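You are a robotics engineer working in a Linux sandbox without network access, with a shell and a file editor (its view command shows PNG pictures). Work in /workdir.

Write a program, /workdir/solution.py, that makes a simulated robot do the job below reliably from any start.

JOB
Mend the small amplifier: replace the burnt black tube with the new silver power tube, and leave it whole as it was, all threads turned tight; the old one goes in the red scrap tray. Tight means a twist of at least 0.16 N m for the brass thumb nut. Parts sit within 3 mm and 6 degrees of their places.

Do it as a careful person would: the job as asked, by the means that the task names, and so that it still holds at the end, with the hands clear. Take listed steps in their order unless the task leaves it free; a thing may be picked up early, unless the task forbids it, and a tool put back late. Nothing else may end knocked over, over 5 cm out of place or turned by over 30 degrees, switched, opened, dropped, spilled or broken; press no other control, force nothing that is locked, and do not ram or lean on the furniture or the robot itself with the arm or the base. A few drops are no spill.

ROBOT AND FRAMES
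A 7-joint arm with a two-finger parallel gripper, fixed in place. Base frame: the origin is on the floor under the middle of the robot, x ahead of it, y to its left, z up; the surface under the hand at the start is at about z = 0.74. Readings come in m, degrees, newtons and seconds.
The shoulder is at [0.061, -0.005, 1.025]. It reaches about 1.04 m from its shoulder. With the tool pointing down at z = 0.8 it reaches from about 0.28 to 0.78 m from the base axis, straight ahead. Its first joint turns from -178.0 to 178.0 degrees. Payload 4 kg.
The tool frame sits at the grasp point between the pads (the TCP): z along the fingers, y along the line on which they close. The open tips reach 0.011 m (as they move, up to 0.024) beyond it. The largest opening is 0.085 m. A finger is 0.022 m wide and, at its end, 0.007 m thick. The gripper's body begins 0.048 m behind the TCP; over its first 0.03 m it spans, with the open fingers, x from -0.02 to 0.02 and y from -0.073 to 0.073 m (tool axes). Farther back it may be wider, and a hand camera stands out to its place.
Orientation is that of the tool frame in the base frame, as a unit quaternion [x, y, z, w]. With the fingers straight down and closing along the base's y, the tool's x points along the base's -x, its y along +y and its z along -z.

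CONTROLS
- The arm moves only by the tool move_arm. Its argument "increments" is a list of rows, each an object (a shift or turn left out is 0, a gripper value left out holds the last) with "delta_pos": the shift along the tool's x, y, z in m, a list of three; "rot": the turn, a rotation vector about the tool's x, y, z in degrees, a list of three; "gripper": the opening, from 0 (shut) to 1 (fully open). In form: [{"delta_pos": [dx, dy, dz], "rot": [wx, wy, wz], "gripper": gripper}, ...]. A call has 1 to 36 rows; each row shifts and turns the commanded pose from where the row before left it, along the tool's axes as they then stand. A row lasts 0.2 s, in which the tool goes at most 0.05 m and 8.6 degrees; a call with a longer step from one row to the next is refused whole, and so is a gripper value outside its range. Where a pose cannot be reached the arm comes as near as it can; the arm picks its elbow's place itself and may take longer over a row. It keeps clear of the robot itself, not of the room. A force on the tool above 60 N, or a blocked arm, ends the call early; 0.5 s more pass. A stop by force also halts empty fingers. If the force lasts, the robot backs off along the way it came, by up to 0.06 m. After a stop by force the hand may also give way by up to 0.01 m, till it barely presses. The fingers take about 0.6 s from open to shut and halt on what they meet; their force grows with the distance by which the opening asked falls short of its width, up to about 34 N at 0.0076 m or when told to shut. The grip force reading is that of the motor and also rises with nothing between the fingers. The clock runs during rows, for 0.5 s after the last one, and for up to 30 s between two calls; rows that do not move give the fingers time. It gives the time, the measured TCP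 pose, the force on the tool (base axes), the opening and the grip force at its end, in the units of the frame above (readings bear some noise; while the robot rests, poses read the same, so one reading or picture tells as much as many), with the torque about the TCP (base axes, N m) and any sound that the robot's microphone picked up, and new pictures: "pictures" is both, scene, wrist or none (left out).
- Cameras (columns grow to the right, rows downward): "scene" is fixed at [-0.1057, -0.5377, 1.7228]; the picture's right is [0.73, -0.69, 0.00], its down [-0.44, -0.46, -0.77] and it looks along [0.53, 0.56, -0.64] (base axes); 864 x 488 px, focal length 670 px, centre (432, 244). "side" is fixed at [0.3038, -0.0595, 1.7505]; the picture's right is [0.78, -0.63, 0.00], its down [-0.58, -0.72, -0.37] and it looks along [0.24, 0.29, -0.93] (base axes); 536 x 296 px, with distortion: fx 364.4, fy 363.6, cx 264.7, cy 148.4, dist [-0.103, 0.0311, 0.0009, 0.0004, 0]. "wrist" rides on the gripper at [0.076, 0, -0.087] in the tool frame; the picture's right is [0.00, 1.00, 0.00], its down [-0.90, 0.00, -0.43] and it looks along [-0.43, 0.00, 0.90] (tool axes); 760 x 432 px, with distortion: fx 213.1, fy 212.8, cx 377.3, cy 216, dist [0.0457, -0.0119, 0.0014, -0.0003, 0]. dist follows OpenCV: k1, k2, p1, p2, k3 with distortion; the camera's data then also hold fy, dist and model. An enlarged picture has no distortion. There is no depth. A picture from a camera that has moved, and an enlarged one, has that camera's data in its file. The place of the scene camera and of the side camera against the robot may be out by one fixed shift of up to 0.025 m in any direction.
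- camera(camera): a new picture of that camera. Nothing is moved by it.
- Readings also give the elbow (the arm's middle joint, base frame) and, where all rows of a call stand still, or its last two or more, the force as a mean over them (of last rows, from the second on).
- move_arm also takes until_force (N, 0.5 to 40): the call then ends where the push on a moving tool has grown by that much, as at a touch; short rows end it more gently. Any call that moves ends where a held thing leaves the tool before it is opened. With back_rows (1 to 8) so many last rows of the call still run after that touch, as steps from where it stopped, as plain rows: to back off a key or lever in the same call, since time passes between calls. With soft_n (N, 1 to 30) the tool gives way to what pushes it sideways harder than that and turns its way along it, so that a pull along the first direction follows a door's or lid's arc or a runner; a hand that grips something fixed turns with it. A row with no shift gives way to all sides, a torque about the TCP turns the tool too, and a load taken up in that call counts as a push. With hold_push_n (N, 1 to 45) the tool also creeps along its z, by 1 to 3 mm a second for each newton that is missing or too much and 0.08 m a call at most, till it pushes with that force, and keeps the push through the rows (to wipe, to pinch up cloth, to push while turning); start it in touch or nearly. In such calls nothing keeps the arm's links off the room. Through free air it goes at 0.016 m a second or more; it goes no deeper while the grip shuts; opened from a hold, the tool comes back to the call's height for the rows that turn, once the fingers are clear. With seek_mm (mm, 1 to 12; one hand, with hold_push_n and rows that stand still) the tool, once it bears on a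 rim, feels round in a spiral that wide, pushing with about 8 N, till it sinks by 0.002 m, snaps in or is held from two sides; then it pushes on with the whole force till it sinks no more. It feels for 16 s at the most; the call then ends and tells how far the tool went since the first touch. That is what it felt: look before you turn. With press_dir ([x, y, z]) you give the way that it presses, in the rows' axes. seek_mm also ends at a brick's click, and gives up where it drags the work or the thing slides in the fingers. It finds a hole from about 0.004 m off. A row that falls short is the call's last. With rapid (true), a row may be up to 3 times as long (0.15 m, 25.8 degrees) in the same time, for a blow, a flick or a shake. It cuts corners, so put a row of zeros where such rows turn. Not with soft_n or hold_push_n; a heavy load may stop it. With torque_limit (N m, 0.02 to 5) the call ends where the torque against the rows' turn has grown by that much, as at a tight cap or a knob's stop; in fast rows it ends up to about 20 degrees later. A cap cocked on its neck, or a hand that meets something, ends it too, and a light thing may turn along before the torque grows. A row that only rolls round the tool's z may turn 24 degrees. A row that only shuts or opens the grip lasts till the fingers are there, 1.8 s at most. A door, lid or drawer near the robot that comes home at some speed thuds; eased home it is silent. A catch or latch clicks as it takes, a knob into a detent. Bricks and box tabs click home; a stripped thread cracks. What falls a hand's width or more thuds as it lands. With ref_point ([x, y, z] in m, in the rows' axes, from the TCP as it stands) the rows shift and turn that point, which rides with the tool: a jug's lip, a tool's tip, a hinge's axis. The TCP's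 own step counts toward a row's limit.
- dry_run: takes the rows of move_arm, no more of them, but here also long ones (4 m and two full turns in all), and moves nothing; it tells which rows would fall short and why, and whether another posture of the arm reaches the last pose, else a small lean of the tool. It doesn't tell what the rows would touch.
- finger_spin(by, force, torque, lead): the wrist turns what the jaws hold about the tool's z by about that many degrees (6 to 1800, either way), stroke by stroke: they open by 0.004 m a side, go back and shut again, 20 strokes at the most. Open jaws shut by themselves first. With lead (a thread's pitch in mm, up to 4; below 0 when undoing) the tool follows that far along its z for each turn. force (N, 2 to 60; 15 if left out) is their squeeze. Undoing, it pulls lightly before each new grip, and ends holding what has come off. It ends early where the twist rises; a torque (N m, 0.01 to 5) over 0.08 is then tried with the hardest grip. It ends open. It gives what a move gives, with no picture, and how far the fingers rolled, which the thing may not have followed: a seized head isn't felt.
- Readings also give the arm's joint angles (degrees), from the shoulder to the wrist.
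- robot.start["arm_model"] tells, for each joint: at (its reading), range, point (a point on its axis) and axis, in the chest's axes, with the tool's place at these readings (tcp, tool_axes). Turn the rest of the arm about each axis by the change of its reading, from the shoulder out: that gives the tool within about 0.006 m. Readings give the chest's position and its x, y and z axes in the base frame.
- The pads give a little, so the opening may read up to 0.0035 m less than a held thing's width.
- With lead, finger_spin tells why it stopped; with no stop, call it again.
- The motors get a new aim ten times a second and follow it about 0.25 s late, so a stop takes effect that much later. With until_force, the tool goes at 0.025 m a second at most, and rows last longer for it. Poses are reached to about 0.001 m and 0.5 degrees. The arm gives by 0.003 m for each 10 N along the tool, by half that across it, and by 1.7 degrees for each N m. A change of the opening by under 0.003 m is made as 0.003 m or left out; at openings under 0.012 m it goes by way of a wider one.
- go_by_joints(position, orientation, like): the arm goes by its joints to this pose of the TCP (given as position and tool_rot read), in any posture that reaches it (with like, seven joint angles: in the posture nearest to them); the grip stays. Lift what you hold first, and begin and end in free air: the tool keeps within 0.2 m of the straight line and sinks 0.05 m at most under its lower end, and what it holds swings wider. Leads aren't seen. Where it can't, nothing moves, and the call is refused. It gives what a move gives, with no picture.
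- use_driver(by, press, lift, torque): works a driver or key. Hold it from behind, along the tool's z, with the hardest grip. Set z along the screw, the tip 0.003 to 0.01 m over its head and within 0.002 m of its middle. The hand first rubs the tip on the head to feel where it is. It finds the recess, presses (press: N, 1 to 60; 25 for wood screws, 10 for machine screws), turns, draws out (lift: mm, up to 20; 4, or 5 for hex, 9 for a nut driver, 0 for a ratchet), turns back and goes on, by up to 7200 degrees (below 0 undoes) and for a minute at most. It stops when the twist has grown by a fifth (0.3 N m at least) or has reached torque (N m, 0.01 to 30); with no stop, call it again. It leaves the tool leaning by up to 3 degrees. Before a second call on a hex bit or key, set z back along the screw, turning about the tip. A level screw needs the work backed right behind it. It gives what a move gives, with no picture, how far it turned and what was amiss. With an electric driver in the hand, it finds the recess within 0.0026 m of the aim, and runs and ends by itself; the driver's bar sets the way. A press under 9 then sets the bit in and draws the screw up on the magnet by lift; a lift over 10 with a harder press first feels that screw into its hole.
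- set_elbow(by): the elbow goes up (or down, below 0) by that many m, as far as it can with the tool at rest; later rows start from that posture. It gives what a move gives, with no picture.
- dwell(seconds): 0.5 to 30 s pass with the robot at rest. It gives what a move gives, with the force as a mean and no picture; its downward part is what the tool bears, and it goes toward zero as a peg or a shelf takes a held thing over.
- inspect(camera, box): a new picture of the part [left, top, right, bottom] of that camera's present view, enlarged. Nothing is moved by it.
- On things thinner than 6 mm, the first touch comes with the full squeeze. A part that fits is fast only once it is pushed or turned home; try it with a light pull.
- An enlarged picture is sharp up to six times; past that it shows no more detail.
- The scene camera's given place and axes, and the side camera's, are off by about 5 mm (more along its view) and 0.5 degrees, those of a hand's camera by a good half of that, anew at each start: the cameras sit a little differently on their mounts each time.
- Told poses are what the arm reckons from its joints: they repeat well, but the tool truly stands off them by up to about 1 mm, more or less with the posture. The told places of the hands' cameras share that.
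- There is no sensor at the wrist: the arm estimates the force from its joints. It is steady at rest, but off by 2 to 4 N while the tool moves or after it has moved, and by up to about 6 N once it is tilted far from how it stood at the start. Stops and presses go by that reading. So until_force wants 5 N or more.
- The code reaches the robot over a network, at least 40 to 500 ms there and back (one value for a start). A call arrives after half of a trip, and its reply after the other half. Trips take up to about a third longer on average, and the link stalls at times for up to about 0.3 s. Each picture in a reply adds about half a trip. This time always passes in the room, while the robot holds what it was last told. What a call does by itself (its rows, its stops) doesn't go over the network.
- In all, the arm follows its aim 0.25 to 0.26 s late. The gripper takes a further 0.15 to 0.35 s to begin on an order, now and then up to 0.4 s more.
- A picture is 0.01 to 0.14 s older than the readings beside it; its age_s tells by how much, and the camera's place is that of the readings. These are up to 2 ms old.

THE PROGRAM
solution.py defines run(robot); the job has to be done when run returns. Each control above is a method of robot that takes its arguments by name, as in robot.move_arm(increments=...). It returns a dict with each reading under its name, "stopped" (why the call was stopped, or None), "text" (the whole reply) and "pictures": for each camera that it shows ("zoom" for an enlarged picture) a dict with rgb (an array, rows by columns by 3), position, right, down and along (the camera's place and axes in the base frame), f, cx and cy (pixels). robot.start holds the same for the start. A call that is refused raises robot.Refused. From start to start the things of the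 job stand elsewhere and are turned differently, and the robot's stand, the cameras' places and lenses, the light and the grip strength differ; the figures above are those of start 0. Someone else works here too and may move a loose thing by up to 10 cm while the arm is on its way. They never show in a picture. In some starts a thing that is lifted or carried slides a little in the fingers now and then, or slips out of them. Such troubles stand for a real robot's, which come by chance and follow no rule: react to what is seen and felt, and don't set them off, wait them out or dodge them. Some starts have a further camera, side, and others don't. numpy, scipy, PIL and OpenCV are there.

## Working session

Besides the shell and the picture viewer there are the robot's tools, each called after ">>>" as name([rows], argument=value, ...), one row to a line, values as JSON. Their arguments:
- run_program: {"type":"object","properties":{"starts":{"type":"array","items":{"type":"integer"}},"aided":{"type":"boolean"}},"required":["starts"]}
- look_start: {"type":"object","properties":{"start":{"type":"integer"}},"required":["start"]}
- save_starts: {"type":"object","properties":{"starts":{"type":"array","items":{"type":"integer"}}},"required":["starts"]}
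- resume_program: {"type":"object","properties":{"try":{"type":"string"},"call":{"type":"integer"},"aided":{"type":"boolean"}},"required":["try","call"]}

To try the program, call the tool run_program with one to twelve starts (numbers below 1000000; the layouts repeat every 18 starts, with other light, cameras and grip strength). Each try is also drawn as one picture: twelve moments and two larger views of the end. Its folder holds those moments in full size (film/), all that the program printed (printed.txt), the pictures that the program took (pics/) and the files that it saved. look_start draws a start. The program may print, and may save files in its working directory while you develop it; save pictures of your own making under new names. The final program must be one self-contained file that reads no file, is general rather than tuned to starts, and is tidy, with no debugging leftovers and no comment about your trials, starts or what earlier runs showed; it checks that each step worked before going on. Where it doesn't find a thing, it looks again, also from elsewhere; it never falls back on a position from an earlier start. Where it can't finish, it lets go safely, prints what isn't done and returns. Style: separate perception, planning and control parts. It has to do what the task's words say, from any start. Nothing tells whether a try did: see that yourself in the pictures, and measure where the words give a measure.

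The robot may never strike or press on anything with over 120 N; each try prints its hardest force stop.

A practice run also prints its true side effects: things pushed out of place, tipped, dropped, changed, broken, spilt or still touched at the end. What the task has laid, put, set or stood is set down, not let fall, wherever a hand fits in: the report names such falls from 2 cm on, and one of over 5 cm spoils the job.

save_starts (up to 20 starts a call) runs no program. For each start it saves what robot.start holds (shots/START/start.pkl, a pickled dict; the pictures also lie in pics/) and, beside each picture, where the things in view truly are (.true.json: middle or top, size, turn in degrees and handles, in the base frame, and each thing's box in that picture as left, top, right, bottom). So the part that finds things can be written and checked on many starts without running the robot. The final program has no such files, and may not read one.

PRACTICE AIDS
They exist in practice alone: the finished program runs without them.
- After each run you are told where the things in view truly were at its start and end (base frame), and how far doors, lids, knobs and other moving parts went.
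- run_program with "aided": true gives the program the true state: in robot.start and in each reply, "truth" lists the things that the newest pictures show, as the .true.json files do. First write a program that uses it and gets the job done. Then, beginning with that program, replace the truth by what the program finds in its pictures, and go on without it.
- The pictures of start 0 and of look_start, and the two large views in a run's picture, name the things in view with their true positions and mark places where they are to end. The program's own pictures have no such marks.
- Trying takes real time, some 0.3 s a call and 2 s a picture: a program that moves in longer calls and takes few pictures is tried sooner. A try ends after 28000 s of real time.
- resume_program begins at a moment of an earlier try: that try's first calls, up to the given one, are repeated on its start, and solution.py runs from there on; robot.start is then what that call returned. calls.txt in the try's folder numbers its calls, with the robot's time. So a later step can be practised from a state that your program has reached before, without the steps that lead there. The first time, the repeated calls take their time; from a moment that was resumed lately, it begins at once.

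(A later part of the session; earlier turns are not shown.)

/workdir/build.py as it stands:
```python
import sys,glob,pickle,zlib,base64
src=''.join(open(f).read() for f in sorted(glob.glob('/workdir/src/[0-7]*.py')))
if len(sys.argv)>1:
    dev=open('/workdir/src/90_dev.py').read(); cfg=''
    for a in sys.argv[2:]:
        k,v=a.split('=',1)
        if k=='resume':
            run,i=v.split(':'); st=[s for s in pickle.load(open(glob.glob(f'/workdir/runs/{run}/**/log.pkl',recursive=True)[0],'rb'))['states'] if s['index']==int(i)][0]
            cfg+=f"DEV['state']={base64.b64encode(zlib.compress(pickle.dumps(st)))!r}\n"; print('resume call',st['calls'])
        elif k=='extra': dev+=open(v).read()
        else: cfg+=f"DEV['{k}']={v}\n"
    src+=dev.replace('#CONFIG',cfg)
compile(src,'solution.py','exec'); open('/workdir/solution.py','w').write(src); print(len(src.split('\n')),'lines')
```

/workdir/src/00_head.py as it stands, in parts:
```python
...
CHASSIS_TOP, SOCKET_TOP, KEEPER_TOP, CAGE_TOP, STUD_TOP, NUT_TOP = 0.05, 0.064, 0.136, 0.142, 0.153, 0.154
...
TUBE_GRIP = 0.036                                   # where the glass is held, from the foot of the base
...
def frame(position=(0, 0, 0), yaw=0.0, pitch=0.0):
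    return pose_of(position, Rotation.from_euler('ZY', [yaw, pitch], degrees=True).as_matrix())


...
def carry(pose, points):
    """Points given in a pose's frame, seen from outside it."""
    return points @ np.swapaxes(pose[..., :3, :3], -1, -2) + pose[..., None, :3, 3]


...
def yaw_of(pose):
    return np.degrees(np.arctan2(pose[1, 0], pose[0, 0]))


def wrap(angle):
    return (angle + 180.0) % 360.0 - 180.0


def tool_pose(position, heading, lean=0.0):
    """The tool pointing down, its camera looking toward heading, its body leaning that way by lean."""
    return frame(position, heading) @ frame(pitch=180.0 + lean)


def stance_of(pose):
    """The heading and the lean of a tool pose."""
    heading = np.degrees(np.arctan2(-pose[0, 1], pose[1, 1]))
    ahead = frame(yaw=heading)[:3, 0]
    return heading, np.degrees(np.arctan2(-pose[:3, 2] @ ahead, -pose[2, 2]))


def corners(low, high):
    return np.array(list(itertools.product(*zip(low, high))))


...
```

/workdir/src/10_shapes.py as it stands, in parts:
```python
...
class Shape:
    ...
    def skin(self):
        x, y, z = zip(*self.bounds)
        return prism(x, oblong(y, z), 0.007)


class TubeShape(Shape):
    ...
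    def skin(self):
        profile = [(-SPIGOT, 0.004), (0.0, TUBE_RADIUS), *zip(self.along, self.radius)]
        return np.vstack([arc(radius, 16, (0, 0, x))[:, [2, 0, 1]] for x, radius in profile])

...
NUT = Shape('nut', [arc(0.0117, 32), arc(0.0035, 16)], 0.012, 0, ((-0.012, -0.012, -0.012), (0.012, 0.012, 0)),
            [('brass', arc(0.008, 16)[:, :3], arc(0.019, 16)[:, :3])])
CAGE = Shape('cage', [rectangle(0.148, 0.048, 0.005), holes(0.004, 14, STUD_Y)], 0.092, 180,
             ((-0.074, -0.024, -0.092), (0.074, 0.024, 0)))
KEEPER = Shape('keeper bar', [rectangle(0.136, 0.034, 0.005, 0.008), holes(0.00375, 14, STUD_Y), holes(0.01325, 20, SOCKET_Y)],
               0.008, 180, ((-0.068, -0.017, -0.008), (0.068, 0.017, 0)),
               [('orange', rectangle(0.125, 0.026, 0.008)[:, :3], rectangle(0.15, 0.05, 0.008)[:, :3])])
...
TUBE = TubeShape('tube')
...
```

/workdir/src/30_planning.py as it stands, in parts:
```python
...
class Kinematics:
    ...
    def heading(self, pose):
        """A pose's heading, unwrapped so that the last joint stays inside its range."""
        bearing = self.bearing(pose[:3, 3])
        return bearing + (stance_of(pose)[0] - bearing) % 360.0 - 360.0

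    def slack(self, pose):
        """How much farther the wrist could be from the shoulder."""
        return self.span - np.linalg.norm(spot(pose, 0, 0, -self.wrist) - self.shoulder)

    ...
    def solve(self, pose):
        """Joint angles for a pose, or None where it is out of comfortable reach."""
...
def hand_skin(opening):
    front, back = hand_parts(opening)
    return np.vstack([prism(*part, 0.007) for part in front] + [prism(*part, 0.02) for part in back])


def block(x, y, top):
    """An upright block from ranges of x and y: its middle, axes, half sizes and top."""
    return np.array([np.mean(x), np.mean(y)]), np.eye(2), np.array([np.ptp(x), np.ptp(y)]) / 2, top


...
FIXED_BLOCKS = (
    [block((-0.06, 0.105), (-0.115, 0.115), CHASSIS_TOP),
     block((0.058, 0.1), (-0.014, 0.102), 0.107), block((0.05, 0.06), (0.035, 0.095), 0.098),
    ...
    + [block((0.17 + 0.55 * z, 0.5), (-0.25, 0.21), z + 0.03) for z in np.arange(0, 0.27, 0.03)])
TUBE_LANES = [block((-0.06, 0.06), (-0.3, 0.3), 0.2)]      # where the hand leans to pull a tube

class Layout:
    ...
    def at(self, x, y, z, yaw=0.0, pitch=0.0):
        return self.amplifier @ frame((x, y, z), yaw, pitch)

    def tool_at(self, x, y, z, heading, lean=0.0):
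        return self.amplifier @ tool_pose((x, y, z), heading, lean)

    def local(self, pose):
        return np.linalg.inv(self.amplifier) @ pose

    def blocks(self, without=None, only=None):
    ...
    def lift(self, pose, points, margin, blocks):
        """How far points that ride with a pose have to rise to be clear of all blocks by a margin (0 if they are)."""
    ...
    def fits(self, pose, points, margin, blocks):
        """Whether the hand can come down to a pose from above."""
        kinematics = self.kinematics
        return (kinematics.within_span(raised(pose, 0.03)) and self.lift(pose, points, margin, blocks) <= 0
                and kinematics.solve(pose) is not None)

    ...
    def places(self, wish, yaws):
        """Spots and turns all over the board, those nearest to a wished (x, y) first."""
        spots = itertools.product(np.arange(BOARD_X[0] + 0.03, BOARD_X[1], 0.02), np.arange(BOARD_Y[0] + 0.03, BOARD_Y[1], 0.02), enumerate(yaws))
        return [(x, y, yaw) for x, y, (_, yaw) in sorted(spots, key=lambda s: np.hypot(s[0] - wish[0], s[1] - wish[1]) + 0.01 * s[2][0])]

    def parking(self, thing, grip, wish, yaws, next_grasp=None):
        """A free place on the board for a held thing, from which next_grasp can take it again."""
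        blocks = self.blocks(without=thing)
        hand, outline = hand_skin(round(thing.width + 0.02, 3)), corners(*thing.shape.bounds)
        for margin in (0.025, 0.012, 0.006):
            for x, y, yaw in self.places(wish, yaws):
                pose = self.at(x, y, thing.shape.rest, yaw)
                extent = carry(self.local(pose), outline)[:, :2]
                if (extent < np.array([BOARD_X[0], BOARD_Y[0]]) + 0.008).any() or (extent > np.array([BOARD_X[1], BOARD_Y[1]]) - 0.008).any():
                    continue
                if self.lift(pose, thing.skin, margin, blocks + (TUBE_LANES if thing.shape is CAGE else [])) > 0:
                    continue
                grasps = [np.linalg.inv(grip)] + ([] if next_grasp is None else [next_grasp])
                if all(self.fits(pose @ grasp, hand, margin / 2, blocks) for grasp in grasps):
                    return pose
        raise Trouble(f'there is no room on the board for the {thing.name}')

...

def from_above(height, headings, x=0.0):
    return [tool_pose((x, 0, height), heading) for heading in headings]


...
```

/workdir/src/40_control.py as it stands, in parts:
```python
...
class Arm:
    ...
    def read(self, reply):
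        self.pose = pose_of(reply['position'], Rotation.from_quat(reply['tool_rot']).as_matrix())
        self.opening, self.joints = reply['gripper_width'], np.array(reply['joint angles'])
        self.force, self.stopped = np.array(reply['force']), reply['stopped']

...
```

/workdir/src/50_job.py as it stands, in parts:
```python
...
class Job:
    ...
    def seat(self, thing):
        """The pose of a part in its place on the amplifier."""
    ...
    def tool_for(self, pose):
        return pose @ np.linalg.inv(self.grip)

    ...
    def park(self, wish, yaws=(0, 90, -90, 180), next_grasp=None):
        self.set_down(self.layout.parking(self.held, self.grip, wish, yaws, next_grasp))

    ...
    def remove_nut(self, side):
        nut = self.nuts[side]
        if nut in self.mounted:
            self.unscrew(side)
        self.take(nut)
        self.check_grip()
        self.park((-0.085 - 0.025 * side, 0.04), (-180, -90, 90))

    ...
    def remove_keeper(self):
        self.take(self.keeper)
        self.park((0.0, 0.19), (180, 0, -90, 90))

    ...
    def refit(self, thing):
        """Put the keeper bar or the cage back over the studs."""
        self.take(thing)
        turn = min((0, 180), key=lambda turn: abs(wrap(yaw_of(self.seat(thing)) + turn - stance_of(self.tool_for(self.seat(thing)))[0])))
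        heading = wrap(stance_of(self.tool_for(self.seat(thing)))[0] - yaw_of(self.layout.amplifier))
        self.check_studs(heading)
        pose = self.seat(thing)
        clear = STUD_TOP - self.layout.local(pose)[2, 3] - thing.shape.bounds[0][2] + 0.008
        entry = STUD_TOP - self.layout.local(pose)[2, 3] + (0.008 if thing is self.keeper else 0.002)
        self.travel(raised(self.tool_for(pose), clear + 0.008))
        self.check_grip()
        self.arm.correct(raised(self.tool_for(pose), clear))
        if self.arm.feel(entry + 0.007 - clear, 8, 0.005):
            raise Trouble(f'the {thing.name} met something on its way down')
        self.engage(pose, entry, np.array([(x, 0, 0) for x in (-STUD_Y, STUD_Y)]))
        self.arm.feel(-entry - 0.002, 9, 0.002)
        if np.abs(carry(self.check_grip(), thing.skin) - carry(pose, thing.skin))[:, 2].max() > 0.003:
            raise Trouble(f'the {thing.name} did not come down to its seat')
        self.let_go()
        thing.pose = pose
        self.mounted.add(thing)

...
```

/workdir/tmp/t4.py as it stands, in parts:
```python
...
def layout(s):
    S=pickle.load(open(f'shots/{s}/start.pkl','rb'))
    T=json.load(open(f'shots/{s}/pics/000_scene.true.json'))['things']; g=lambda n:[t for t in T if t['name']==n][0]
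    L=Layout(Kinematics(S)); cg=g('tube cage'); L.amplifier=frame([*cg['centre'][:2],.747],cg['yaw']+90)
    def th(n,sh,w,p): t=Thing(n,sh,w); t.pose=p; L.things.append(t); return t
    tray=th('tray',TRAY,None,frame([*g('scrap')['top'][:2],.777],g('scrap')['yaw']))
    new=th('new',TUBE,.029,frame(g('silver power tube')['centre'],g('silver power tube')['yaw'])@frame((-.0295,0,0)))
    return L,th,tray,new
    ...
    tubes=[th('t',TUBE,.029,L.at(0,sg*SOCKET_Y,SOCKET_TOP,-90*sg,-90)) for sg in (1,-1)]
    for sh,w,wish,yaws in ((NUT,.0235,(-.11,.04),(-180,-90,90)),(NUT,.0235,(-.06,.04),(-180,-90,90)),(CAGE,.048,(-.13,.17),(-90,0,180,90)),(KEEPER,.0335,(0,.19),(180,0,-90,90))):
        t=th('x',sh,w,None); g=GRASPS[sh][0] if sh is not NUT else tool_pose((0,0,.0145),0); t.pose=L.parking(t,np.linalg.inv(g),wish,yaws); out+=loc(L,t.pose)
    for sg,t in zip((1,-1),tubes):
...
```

```bash
cd /workdir; wc -l src/*; cat > tmp/t5.py <<'E'
exec(open('/workdir/tmp/t4.py').read().split('for s in range(18)')[0])
L,th,tray,new=layout(0); K=L.kinematics
for h in (-90,-180,-270):
    p=L.tool_at(-.11,.04,.03,h); print(K.slack(p),K.heading(p),K.solve(p))
p=L.at(-.11,.1,.012); t=th('x',NUT,.02,None); print(L.lift(p,t.skin,.012,L.blocks()), t.skin.min(0),t.skin.max(0))
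E
python3 tmp/t5.py
```

```text
  142 src/00_head.py
  108 src/10_shapes.py
  235 src/20_vision.py
   65 src/25_sight.py
  248 src/30_planning.py
  109 src/40_control.py
  485 src/50_job.py
   98 src/90_dev.py
 1490 total
0.24070058161637597 -90.0 [32.53 43.71  0.   96.76 -0.   39.53 57.47]
0.24070058161637597 -180.0 [ 32.52  43.7    0.    96.76  -0.    39.53 -32.52]
0.24070058161637603 -270.0 [  32.53   43.7     0.     96.77   -0.     39.52 -122.53]
0.0 [-0.01 -0.01 -0.01] [0.01 0.01 0.  ]
```

```bash
cd /workdir; cat > tmp/t5.py <<'E'
exec(open('/workdir/tmp/t4.py').read().split('for s in range(18)')[0])
L,th,tray,new=layout(0); K=L.kinematics
t=th('x',NUT,.0235,None); p=L.at(-.11,.1,.012,-180); g=tool_pose((0,0,.0145),0); H=hand_skin(.044); B=L.blocks()
print(L.places((-.11,.04),(-180,))[:3], [L.lift(p@g,H,.003,[b]) for b in B], L.fits(p@g,H,.003,B), K.solve(p@g),carry(L.local(p), corners(*NUT.bounds))[:,:2])
E
python3 tmp/t5.py; grep -n "def parking" -A18 src/30_planning.py | tail -14
```

```text
[(np.float64(-0.11000000000000001), np.float64(0.04999999999999982), -180), (np.float64(-0.11000000000000001), np.float64(0.02999999999999986), -180), (np.float64(-0.09000000000000002), np.float64(0.04999999999999982), -180)] [0.0, 0.0, 0.0, 0.0, 0.0, 0.0, 0.0, 0.0, 0.0, 0.0, 0.0, 0.0, 0.0, 0.0, 0.0, 0.0, 0.0, 0.0, 0.0, 0.0, 0.0, 0.0, 0.0, 0.0, 0.0, 0.0, 0.0] True [ 38.05  47.21   0.    89.17  -0.    43.61 -38.05] [[-0.1   0.11]
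 [-0.1   0.11]
 [-0.1   0.09]
 [-0.1   0.09]
 [-0.12  0.11]
 [-0.12  0.11]
 [-0.12  0.09]
 [-0.12  0.09]]
180-            for x, y, yaw in self.places(wish, yaws):
181-                pose = self.at(x, y, thing.shape.rest, yaw)
182-                extent = carry(self.local(pose), outline)[:, :2]
183-                if (extent < np.array([BOARD_X[0], BOARD_Y[0]]) + 0.008).any() or (extent > np.array([BOARD_X[1], BOARD_Y[1]]) - 0.008).any():
184-                    continue
185-                if self.lift(pose, thing.skin, margin, blocks + (TUBE_LANES if thing.shape is CAGE else [])) > 0:
186-                    continue
187-                grasps = [np.linalg.inv(grip)] + ([] if next_grasp is None else [next_grasp])
188-                if all(self.fits(pose @ grasp, hand, margin / 2, blocks) for grasp in grasps):
189-                    return pose
190-        raise Trouble(f'there is no room on the board for the {thing.name}')
191-
192-    def grasp(self, thing, grasps):
193-        """The first of some grasps (tool poses in the thing's frame) that has room, and the opening for it."""
```

```bash
cd /workdir; sed -i 's/t.pose=L.parking(t,np.linalg.inv(g),wish,yaws); out+=loc(L,t.pose)/t.pose=L.parking(t,np.linalg.inv(g),wish,yaws); out+=loc(L,t.pose); print(out) if s==0 else 0/' tmp/t4.py; python3 tmp/t4.py 2>&1 | head -5
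```

```text
0 (-130,50,-90)
0 (-130,50,-90)(-110,130,-180)
Traceback (most recent call last):
  File "/workdir/tmp/t4.py", line 15, in <module>
    t=th('x',sh,w,None); g=GRASPS[sh][0] if sh is not NUT else tool_pose((0,0,.0145),0); t.pose=L.parking(t,np.linalg.inv(g),wish,yaws); out+=loc(L,t.pose); print(out) if s==0 else 0
```

```bash
cd /workdir; python3 - <<'E'
s=open('src/30_planning.py').read()
s=s.replace("for margin in (0.025, 0.012, 0.006):","for margin in (0.018, 0.008):")
s=s.replace("blocks + (TUBE_LANES if thing.shape is CAGE else [])) > 0:","blocks + KEPT_FREE.get(thing.shape, [])):")
s=s.replace("TUBE_LANES = [block((-0.06, 0.06), (-0.3, 0.3), 0.2)]      # where the hand leans to pull a tube","""# The cage keeps out of the lanes in which the hand leans to pull a tube, the nuts out of the cage's corner.
KEPT_FREE = {CAGE: [block((-0.06, 0.06), (-0.3, 0.3), 0.2)], NUT: [block((-0.18, -0.1), (0.08, 0.26), 0.2)]}""")
open('src/30_planning.py','w').write(s)
s=open('src/50_job.py').read()
s=s.replace("self.park((-0.085 - 0.025 * side, 0.04), (-180, -90, 90))","self.park((-0.04 + 0.03 * side, 0.17), (-90, 90, -180))")
s=s.replace("self.park((0.0, 0.19), (180, 0, -90, 90))","self.park((-0.01, 0.23), (180, 0, -90, 90))")
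open('src/50_job.py','w').write(s)
s=open('tmp/t4.py').read()
s=s.replace("(-.11,.04),(-180,-90,90)","(-.01,.17),(-90,90,-180)").replace("(-.06,.04),(-180,-90,90)","(-.07,.17),(-90,90,-180)").replace("(0,.19)","(-.01,.23)").replace("; print(out) if s==0 else 0","")
open('tmp/t4.py','w').write(s)
E
python3 tmp/t4.py 2>&1 | tail -20
```

```text
0 (-10,150,-90)(-50,210,90)(-130,170,-90)(-90,-170,180) 15 0 tray yaw 0 tilt 8 lean pick None vert 0.045 (30,-150,-90) 3.1
1 (-10,150,-90)(-50,210,90)(-130,170,-90)(-130,-10,-90) 0 -15 tray yaw 180 tilt 8 lean pick 0.045 vert 0.045 (-110,-110,-135) 1.7
2 (-10,150,-90)(-50,210,90)(-130,170,-90)(-130,-10,-90) 0 0 tray yaw -0 tilt 8 lean pick 0.045 vert 0.045 (-110,-110,-135) 2.0
3 (-10,150,-90)(-50,210,90)(-130,170,-90)(-70,-210,180) 0 0 tray yaw 0 tilt 8 lean pick 0.045 vert 0.045 (-110,-110,-135) 2.3
4 (-10,150,-90)(-50,210,90)(-130,170,-90)(-110,-150,-90) 10 -5 tray yaw -0 tilt 8 lean pick None vert 0.045 (-110,-50,135) 2.6
5 (-10,150,-90)(-70,170,90)(-130,170,-90)(-110,-170,-90) 0 0 tray yaw 0 tilt 8 lean pick None vert None  1.7
6 (-10,150,-90)(-50,210,90)(-130,170,-90)(-130,-10,-90) 0 0 tray yaw 180 tilt 8 lean pick 0.045 vert 0.045 (-110,-110,-135) 1.4
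7 (-10,150,-90)(-50,210,90)(-130,170,-90)(-150,-150,-90) 0 0 tray yaw 180 tilt 8 lean pick None vert 0.045 (-110,-10,-135) 2.4
8 (-10,150,-90)(-50,210,90)(-130,170,-90)(-130,-10,-90) 0 0 tray yaw 180 tilt 8 lean pick 0.045 vert 0.045 (-110,-110,-135) 1.5
9 (-10,150,-90)(-50,210,90)(-130,170,-90)(-90,-150,180) 0 0 tray yaw 0 tilt 8 lean pick None vert 0.045 (-150,-90,90) 2.3
10 (-10,150,-90)(-50,210,90)(-130,170,-90)(-10,-190,180) 0 0 tray yaw -0 tilt 8 lean pick None vert 0.045 (-110,-150,-135) 1.7
11 (-10,150,-90)(-50,210,90)(-130,170,-90)(-130,-10,-90) 0 0 tray yaw 180 tilt 8 lean pick None vert 0.045 (-110,-110,-135) 1.2
12 (-10,150,-90)(-50,210,90)(-130,170,-90)(-130,-10,-90) 0 0 tray yaw -0 tilt 8 lean pick None vert 0.045 (-90,-130,-135) 1.3
13 (-10,150,-90)(-50,210,90)(-130,170,-90)(-130,-10,-90) 0 -10 tray yaw 0 tilt 8 lean pick None vert 0.045 (-110,-110,-135) 1.2
14 (-10,150,-90)(-50,210,90)(-130,170,-90)(-130,-10,-90) 5 -10 tray yaw 180 tilt 8 lean pick 0.045 vert 0.045 (-110,-110,-135) 1.0
15 (-10,150,-90)(-50,210,90)(-130,170,-90)(-130,-10,-90) 5 0 tray yaw 180 tilt 8 lean pick None vert 0.045 (-110,-110,-135) 1.7
16 (-10,150,-90)(-50,210,90)(-130,170,-90)(-130,-10,-90) 0 0 tray yaw 180 tilt 8 lean pick None vert 0.045 (-110,-110,-135) 2.0
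17 (-10,150,-90)(-50,210,90)(-130,170,-90)(-150,-110,-90) 0 0 tray yaw 0 tilt 8 lean pick None vert None  2.6
```

```bash
cd /workdir; python3 - <<'E'
s=open('src/30_planning.py').read()
s=s.replace("for margin in (0.018, 0.008):","for margin in (0.013, 0.006):").replace("hand, margin / 2, blocks) for grasp in grasps","hand, 0.7 * margin, blocks) for grasp in grasps")
s=s.replace("[block((-0.06, 0.105), (-0.115, 0.115), CHASSIS_TOP),","[block((-0.046, 0.105), (-0.115, 0.115), CHASSIS_TOP), block((-0.061, -0.04), (-0.02, 0.07), 0.038),")
a=s.index("def from_above")
s=s[:a]+'''def from_above(height, headings):
    return [tool_pose((0, 0, height), heading) for heading in headings]


def on_tube(along, heading, lean, depth):
    """A tube between the finger tips, its axis by depth beyond the TCP."""
    return tool_pose((along, 0, 0), heading, lean) @ frame((0, 0, -depth))


# Grasps are tool poses in the thing's frame, the best first.
NUT_GRASP_HEIGHT = 0.0145
GRASPS = {NUT: from_above(NUT_GRASP_HEIGHT, (-90, 90, 180, -135, 135, -45, 45, 0)),
          CAGE: from_above(0.0, (0, 180)),
          KEEPER: from_above(0.017, (0, 180)),
          TUBE: [on_tube(along, heading, lean, 0.013 + abs(lean) / 10000)
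                 for lean in (0, 15, -15, 30) for along in (0.032, 0.044, 0.026) for heading in (0, 180)]}
SOCKET_GRASP = on_tube(TUBE_GRIP, 0, 35, 0.016)     # clears the stud when the tube stands in its socket

'''
open('src/30_planning.py','w').write(s)
s=open('src/50_job.py').read()
s=s.replace("(-0.04 + 0.03 * side, 0.17)","(-0.02 + 0.03 * side, 0.15)")
s=s.replace('''        turn = min((0, 180), key=lambda turn: abs(wrap(yaw_of(self.seat(thing)) + turn - stance_of(self.tool_for(self.seat(thing)))[0])))
''','')
open('src/50_job.py','w').write(s)
s=open('tmp/t4.py').read()
s=s.replace("(-.01,.17)","(.01,.15)").replace("(-.07,.17)","(-.05,.15)")
open('tmp/t4.py','w').write(s)
E
python3 tmp/t4.py 2>&1 | cut -c1-150; python3 build.py dev stop_after=2
```

```text
0 (10,150,-90)(-50,150,-90)(-130,170,-90)(-70,-170,180) 15 0 tray yaw 0 tilt 8 lean pick None vert 0.045 (30,-190,-90) 3.2
1 (10,150,-90)(-50,150,-90)(-130,170,-90)(-130,10,-90) 0 -15 tray yaw 180 tilt 8 lean pick 0.045 vert 0.045 (-110,-110,-135) 1.1
2 (10,150,-90)(-50,150,-90)(-130,170,-90)(-130,10,-90) 0 0 tray yaw -0 tilt 8 lean pick 0.045 vert 0.045 (-110,-110,-135) 1.4
3 (10,150,-90)(-50,150,-90)(-130,170,-90)(-130,10,-90) 0 0 tray yaw 0 tilt 8 lean pick 0.045 vert 0.045 (-110,-110,-135) 1.2
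4 (10,150,-90)(-50,150,-90)(-130,170,-90)(-90,-150,-90) 10 -5 tray yaw -0 tilt 8 lean pick 0.045 vert 0.045 (-150,-110,90) 1.8
5 (10,150,-90)(-50,150,-90)(-130,170,-90)(-110,-170,-90) 0 0 tray yaw 0 tilt 8 lean pick None vert 0.045 (-130,-10,-90) 2.8
6 (10,150,-90)(-50,150,-90)(-130,170,-90)(-130,10,-90) 0 0 tray yaw 180 tilt 8 lean pick 0.045 vert 0.045 (-110,-110,-135) 1.1
7 (10,150,-90)(-50,150,-90)(-130,170,-90)(-150,-150,-90) 0 0 tray yaw 180 tilt 8 lean pick None vert 0.045 (-110,-10,-135) 2.2
8 (10,150,-90)(-50,150,-90)(-130,170,-90)(-130,10,-90) 0 0 tray yaw 180 tilt 8 lean pick 0.045 vert 0.045 (-110,-110,-135) 1.0
9 (10,150,-90)(-50,150,-90)(-130,170,-90)(-90,-150,180) 0 0 tray yaw 0 tilt 8 lean pick None vert 0.045 (-130,-90,90) 1.7
10 (10,150,-90)(-50,150,-90)(-130,170,-90)(-70,-170,180) 0 0 tray yaw -0 tilt 8 lean pick None vert 0.045 (70,-170,-135) 3.2
11 (10,150,-90)(-50,150,-90)(-130,170,-90)(-130,10,-90) 0 0 tray yaw 180 tilt 8 lean pick None vert 0.045 (-110,-110,-135) 1.1
12 (10,150,-90)(-50,150,-90)(-130,170,-90)(-130,10,-90) 0 0 tray yaw -0 tilt 8 lean pick None vert 0.045 (-90,-130,-135) 1.4
13 (10,150,-90)(-50,150,-90)(-130,170,-90)(-130,10,-90) 0 -10 tray yaw 0 tilt 8 lean pick None vert 0.045 (-110,-110,-135) 1.1
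14 (10,150,-90)(-50,150,-90)(-130,170,-90)(-130,10,-90) 5 -10 tray yaw 180 tilt 8 lean pick 0.045 vert 0.045 (-110,-110,-135) 1.0
15 (10,150,-90)(-50,150,-90)(-130,170,-90)(-130,10,-90) 5 0 tray yaw 180 tilt 8 lean pick None vert 0.045 (-110,-110,-135) 1.0
16 (10,150,-90)(-50,150,-90)(-130,170,-90)(-130,10,-90) 0 0 tray yaw 180 tilt 8 lean pick None vert 0.045 (-110,-110,-135) 1.2
17 (10,150,-90)(-50,150,-90)(-130,170,-90)(-150,-110,-90) 0 0 tray yaw 0 tilt 8 lean pick None vert 0.045 (-70,-110,-135) 6.2
1496 lines
```

```bash
cd /workdir; ls; wc -l src/*.py; cat build.py; cat src/00_head.py src/10_shapes.py
```

```text
build.py
exp
mont.py
pics
runs
shots
solution.py
src
start0
tmp
  142 src/00_head.py
  108 src/10_shapes.py
  235 src/20_vision.py
   65 src/25_sight.py
  253 src/30_planning.py
  109 src/40_control.py
  484 src/50_job.py
   98 src/90_dev.py
 1494 total
import sys,glob,pickle,zlib,base64
src=''.join(open(f).read() for f in sorted(glob.glob('/workdir/src/[0-7]*.py')))
if len(sys.argv)>1:
    dev=open('/workdir/src/90_dev.py').read(); cfg=''
    for a in sys.argv[2:]:
        k,v=a.split('=',1)
        if k=='resume':
            run,i=v.split(':'); st=[s for s in pickle.load(open(glob.glob(f'/workdir/runs/{run}/**/log.pkl',recursive=True)[0],'rb'))['states'] if s['index']==int(i)][0]
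            cfg+=f"DEV['state']={base64.b64encode(zlib.compress(pickle.dumps(st)))!r}\n"; print('resume call',st['calls'])
        elif k=='extra': dev+=open(v).read()
        else: cfg+=f"DEV['{k}']={v}\n"
    src+=dev.replace('#CONFIG',cfg)
compile(src,'solution.py','exec'); open('/workdir/solution.py','w').write(src); print(len(src.split('\n')),'lines')
"""Replace the burnt tube of the small amplifier.

The nuts, the cage and the keeper bar come off and are set down on the board, the black tube goes
into the scrap tray, the silver one into its socket, and the rest goes back on in reverse order.

Lengths are in metres and angles in degrees. A pose is a 4 x 4 matrix. The amplifier's own frame
lies on the board under the middle of the cage: x to its back, y to its left, z up.
"""
import functools
import itertools

import cv2
import numpy as np
from scipy.optimize import least_squares
from scipy.spatial.transform import Rotation

# ======================================================================================
# Dimensions
# ======================================================================================

BOARD_LEVEL = 0.747                                 # the bench top and the board's thickness
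BOARD_X, BOARD_Y = (-0.18, 0.16), (-0.28, 0.26)     # the board in the amplifier's frame
CHASSIS_TOP, SOCKET_TOP, KEEPER_TOP, CAGE_TOP, STUD_TOP, NUT_TOP = 0.05, 0.064, 0.136, 0.142, 0.153, 0.154
STUD_Y, SOCKET_Y = 0.058, 0.026
PITCH = 0.001                                       # of the studs' thread
SPIGOT, TUBE_LENGTH, TUBE_RADIUS = 0.012, 0.071, 0.016
TUBE_GRIP = 0.036                                   # where the glass is held, from the foot of the base
CAMERA = np.array([[0.0, -0.902, -0.432, 0.076],    # the hand camera in the tool frame
                   [1.0, 0.0, 0.0, 0.0],
                   [0.0, -0.432, 0.902, -0.087],
                   [0.0, 0.0, 0.0, 1.0]])
FULL_OPENING = 0.085
UP = np.array([0.0, 0.0, 1.0])


class Trouble(Exception):
    """A step did not work."""


# ======================================================================================
# Geometry
# ======================================================================================

def pose_of(position=(0, 0, 0), axes=np.eye(3)):
    pose = np.eye(4)
    pose[:3, :3], pose[:3, 3] = axes, position
    return pose


def frame(position=(0, 0, 0), yaw=0.0, pitch=0.0):
    return pose_of(position, Rotation.from_euler('ZY', [yaw, pitch], degrees=True).as_matrix())


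def motion(step):
    """The pose of a shift and a rotation vector; several steps give several poses."""
    step = np.asarray(step, float)
    poses = np.zeros(step.shape[:-1] + (4, 4))
    poses[..., :3, :3] = Rotation.from_rotvec(step[..., 3:], degrees=True).as_matrix()
    poses[..., :3, 3], poses[..., 3, 3] = step[..., :3], 1.0
    return poses


def step_between(start, end):
    """The shift and rotation vector, in the axes of start, that lead to end."""
    change = np.linalg.inv(start) @ end
    return np.r_[change[:3, 3], Rotation.from_matrix(change[:3, :3]).as_rotvec(degrees=True)]


def shifted(pose, offset):
    return pose_of(pose[:3, 3] + offset, pose[:3, :3])


def raised(pose, height):
    return shifted(pose, height * UP)


def carry(pose, points):
    """Points given in a pose's frame, seen from outside it."""
    return points @ np.swapaxes(pose[..., :3, :3], -1, -2) + pose[..., None, :3, 3]


def spot(pose, *point):
    return pose[:3, :3] @ point + pose[:3, 3]


def yaw_of(pose):
    return np.degrees(np.arctan2(pose[1, 0], pose[0, 0]))


def wrap(angle):
    return (angle + 180.0) % 360.0 - 180.0


def tool_pose(position, heading, lean=0.0):
    """The tool pointing down, its camera looking toward heading, its body leaning that way by lean."""
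    return frame(position, heading) @ frame(pitch=180.0 + lean)


def stance_of(pose):
    """The heading and the lean of a tool pose."""
    heading = np.degrees(np.arctan2(-pose[0, 1], pose[1, 1]))
    ahead = frame(yaw=heading)[:3, 0]
    return heading, np.degrees(np.arctan2(-pose[:3, 2] @ ahead, -pose[2, 2]))


def corners(low, high):
    return np.array(list(itertools.product(*zip(low, high))))


def prism(x_range, polygon, gap=None):
    """Points on a prism along x over a polygon in y and z: its corners, or all over it, gap apart."""
    polygon = np.array(polygon, float)
    if gap is None:
        return np.array([(x, *corner) for x in x_range for corner in polygon])
    rim = np.vstack([np.linspace(a, b, int(np.linalg.norm(b - a) / gap) + 1, endpoint=False)
                     for a, b in zip(polygon, np.roll(polygon, -1, axis=0))])
    middle = polygon.mean(axis=0)
    shares = np.arange(0, 1, 2 * gap / np.ptp(polygon, axis=0).min())[1:]
    ends = [(x, *point) for x in x_range for share in shares for point in middle + share * (rim[::2] - middle)]
    return np.array([(x, *point) for x in np.linspace(*x_range, int(np.ptp(x_range) / gap) + 2) for point in rim] + ends)


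def oblong(y_range, z_range):
    return [(y_range[0], z_range[0]), (y_range[1], z_range[0]), (y_range[1], z_range[1]), (y_range[0], z_range[1])]


def hand_parts(opening):
    """The hand as prisms in the tool frame: those that its camera sees, and those farther back."""
    swing = 0.0376 - (FULL_OPENING - opening) / 2
    y, z = opening / 2, np.sqrt(0.0571 ** 2 - swing ** 2) - 0.032     # the inner corner of a finger tip
    finger = [(0.011, oblong((y, y + 0.0075), (z - 0.0375, z))),
              (0.008, [(y + 0.0075, z - 0.008), (y + 0.014, z - 0.012), (y + 0.016, z - 0.03), (y + 0.0075, z - 0.03)]),
              (0.0135, [(y + 0.002, z - 0.03), (y + 0.016, z - 0.03), (y + 0.032, z - 0.047), (y + 0.03, z - 0.057), (y + 0.002, z - 0.05)]),
              (0.0195, [(y + 0.002, z - 0.04), (y + 0.013, z - 0.04), (0.022, -0.08), (0.007, -0.075)]),
              (0.0135, [(y + 0.02, z - 0.05), (y + 0.032, z - 0.047), (0.069, -0.065 - swing / 2), (0.045, -0.09), (0.03, -0.085)])]
    front = [((-half, half), np.array(polygon) * (side, 1)) for half, polygon in finger for side in (-1, 1)]
    front.append(((-0.03, 0.03), oblong((-0.038, 0.038), (-0.1, -0.057))))
    back = [((-0.042, 0.042), oblong((-0.042, 0.042), (-0.2, -0.09))), ((-0.045, 0.045), oblong((-0.06, 0.06), (-0.36, -0.2))),
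            ((0.06, 0.1), oblong((-0.016, 0.016), (-0.135, -0.08))), ((0.035, 0.085), oblong((-0.046, 0.046), (-0.175, -0.135))),
            ((-0.055, -0.035), oblong((-0.018, 0.018), (-0.125, -0.085)))]
    return front, back


# ======================================================================================
# Perception: what the parts look like
# ======================================================================================

def arc(radius, count, centre=(0, 0, 0), start=0.0, end=360.0):
    """Edge points along a level circle: rows of position and tangent."""
    angle = np.radians(start + (np.arange(count) + 0.5) * (end - start) / count)
    cos, sin, zero = np.cos(angle), np.sin(angle), np.zeros(count)
    return np.c_[np.c_[cos, sin, zero] * radius + centre, -sin, cos, zero]


def line(start, end, count):
    start, end = np.array(start, float), np.array(end, float)
    share = (np.arange(count)[:, None] + 0.5) / count
    return np.c_[start + share * (end - start), np.tile((end - start) / np.linalg.norm(end - start), (count, 1))]


def rectangle(length, width, gap, corner=0.0, centre=(0, 0, 0)):
    """Edge points, gap apart, along the straight parts of a level rectangle."""
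    x, y, sides = length / 2, width / 2, []
    for sign in (-1, 1):
        sides.append(line((corner - x, sign * y, 0), (x - corner, sign * y, 0), round(length / gap)))
        sides.append(line((sign * x, corner - y, 0), (sign * x, y - corner, 0), round(1.5 * width / gap)))
    return np.vstack(sides) + np.r_[centre, 0, 0, 0]


class Shape:
    """A part's edges and coloured patches in its own frame, whose origin is the middle of its top.

    rest is the origin's height over what the part lies on, period the turn after which it looks the
    same, bounds a box around it. A patch is a colour, points that have it and points that do not.
    """

    sure, sure_held = 0.6, 0.4

    def __init__(self, name, edges, rest, period, bounds, patches=()):
        self.name, self.edges, self.rest, self.period = name, np.vstack(edges), rest, period
        self.bounds, self.patches = bounds, patches

    def outline(self, eye):
        return self.edges

    def skin(self):
        x, y, z = zip(*self.bounds)
        return prism(x, oblong(y, z), 0.007)


class TubeShape(Shape):
    """A tube: x runs from the foot of the base toward the dome. Its outline depends on the view."""

    def __init__(self, name):
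        dome = np.radians(np.linspace(10, 86, 14))
        along = np.r_[np.linspace(-0.008, -0.004, 5), np.linspace(0.002, 0.015, 9), np.linspace(0.021, 0.051, 11)]
        self.along = np.r_[along, 0.053 + 0.018 * np.sin(dome)]
        self.radius = np.r_[[0.004] * 5, [0.016] * 9, [0.015] * 11, 0.015 * np.cos(dome)]
        self.slope = np.r_[np.zeros(25), -0.015 / 0.018 * np.tan(dome)]
        base = np.array([(x, y, 0.012) for x in (0.004, 0.008, 0.013) for y in (-0.009, -0.003, 0.003, 0.009)])
        around = np.array([(x, y, 0) for x in (0.004, 0.012) for y in (-0.024, 0.024)])
        glass = np.vstack([base + (0.02, 0, 0), base + (0.045, 0, 0)])
        super().__init__(name, [np.zeros((0, 6))], TUBE_RADIUS, 360, ((-SPIGOT, -0.016, -0.016), (TUBE_LENGTH, 0.016, 0.016)),
                         [('brown', base, around), ('brown', base, glass)])

    def skin(self):
        profile = [(-SPIGOT, 0.004), (0.0, TUBE_RADIUS), *zip(self.along, self.radius)]
        return np.vstack([arc(radius, 16, (0, 0, x))[:, [2, 0, 1]] for x, radius in profile])

    def outline(self, eye):
        toward = np.arctan2(eye[2], eye[1])
        grazing = (self.radius - self.slope * (self.along - eye[0])) / np.hypot(eye[1], eye[2])
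        seen, edges = np.abs(grazing) < 1, []
        for sign in (-1, 1):
            angle = toward + sign * np.arccos(grazing[seen])
            ring = np.c_[np.cos(angle), np.sin(angle)]
            points = np.c_[self.along[seen], ring * self.radius[seen, None]]
            tangents = np.cross(np.c_[-self.slope[seen], ring], points - eye)
            edges.append(np.c_[points, tangents / np.linalg.norm(tangents, axis=1)[:, None]])
        for x in (0.0, 0.017):
            rim = arc(TUBE_RADIUS, 14, (0, 0, x), np.degrees(toward) - 70, np.degrees(toward) + 70)
            edges.append(rim[:, [2, 0, 1, 5, 3, 4]])
        return np.vstack(edges)


def holes(radius, count, x, z=0.0):
    return np.vstack([arc(radius, count, (sign * x, 0, z)) for sign in (-1, 1)])


NUT = Shape('nut', [arc(0.0117, 32), arc(0.0035, 16)], 0.012, 0, ((-0.012, -0.012, -0.012), (0.012, 0.012, 0)),
            [('brass', arc(0.008, 16)[:, :3], arc(0.019, 16)[:, :3])])
CAGE = Shape('cage', [rectangle(0.148, 0.048, 0.005), holes(0.004, 14, STUD_Y)], 0.092, 180,
             ((-0.074, -0.024, -0.092), (0.074, 0.024, 0)))
KEEPER = Shape('keeper bar', [rectangle(0.136, 0.034, 0.005, 0.008), holes(0.00375, 14, STUD_Y), holes(0.01325, 20, SOCKET_Y)],
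               0.008, 180, ((-0.068, -0.017, -0.008), (0.068, 0.017, 0)),
               [('orange', rectangle(0.125, 0.026, 0.008)[:, :3], rectangle(0.15, 0.05, 0.008)[:, :3])])
TRAY = Shape('scrap tray', [rectangle(0.11, 0.075, 0.005, 0.006)], 0.03, 180, ((-0.055, -0.0375, -0.03), (0.055, 0.0375, 0)),
             [('red', rectangle(0.1, 0.065, 0.008)[:, :3], rectangle(0.125, 0.09, 0.008)[:, :3])])
STAND = Shape('tube stand', [arc(0.022, 36), arc(0.0045, 12)], 0.014, 0, ((-0.025, -0.025, -0.014), (0.025, 0.025, 0)),
              [('wood', arc(0.014, 16)[:, :3], arc(0.04, 16)[:, :3])])
SOCKET = Shape('socket', [arc(0.0175, 36), arc(0.0045, 20)], 0.014, 0, ((-0.017, -0.017, -0.014), (0.017, 0.017, 0)))
TUBE = TubeShape('tube')
STUD = Shape('stud', [arc(0.0022, 20), arc(0.003, 20, (0, 0, -0.0008))], 0.0, 0, None)
LID = Shape('amplifier', [rectangle(0.048, 0.148, 0.005, 0.0, (0, 0, CAGE_TOP))]
            + [arc(0.0117, 28, (0, y, NUT_TOP)) for y in (-STUD_Y, STUD_Y)], 0.0, 360, None,
            [('brass', arc(0.008, 12, (0, y, NUT_TOP))[:, :3], arc(0.022, 12, (0, y, NUT_TOP))[:, :3]) for y in (-STUD_Y, STUD_Y)])

# Colours as hue and least saturation in the plane of log(red / green) and log(green / blue).
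COLOURS = {'red': (8, 0.5), 'brown': (18, 0.25), 'orange': (45, 0.5), 'brass': (76, 0.5), 'wood': (66, 0.3)}
```

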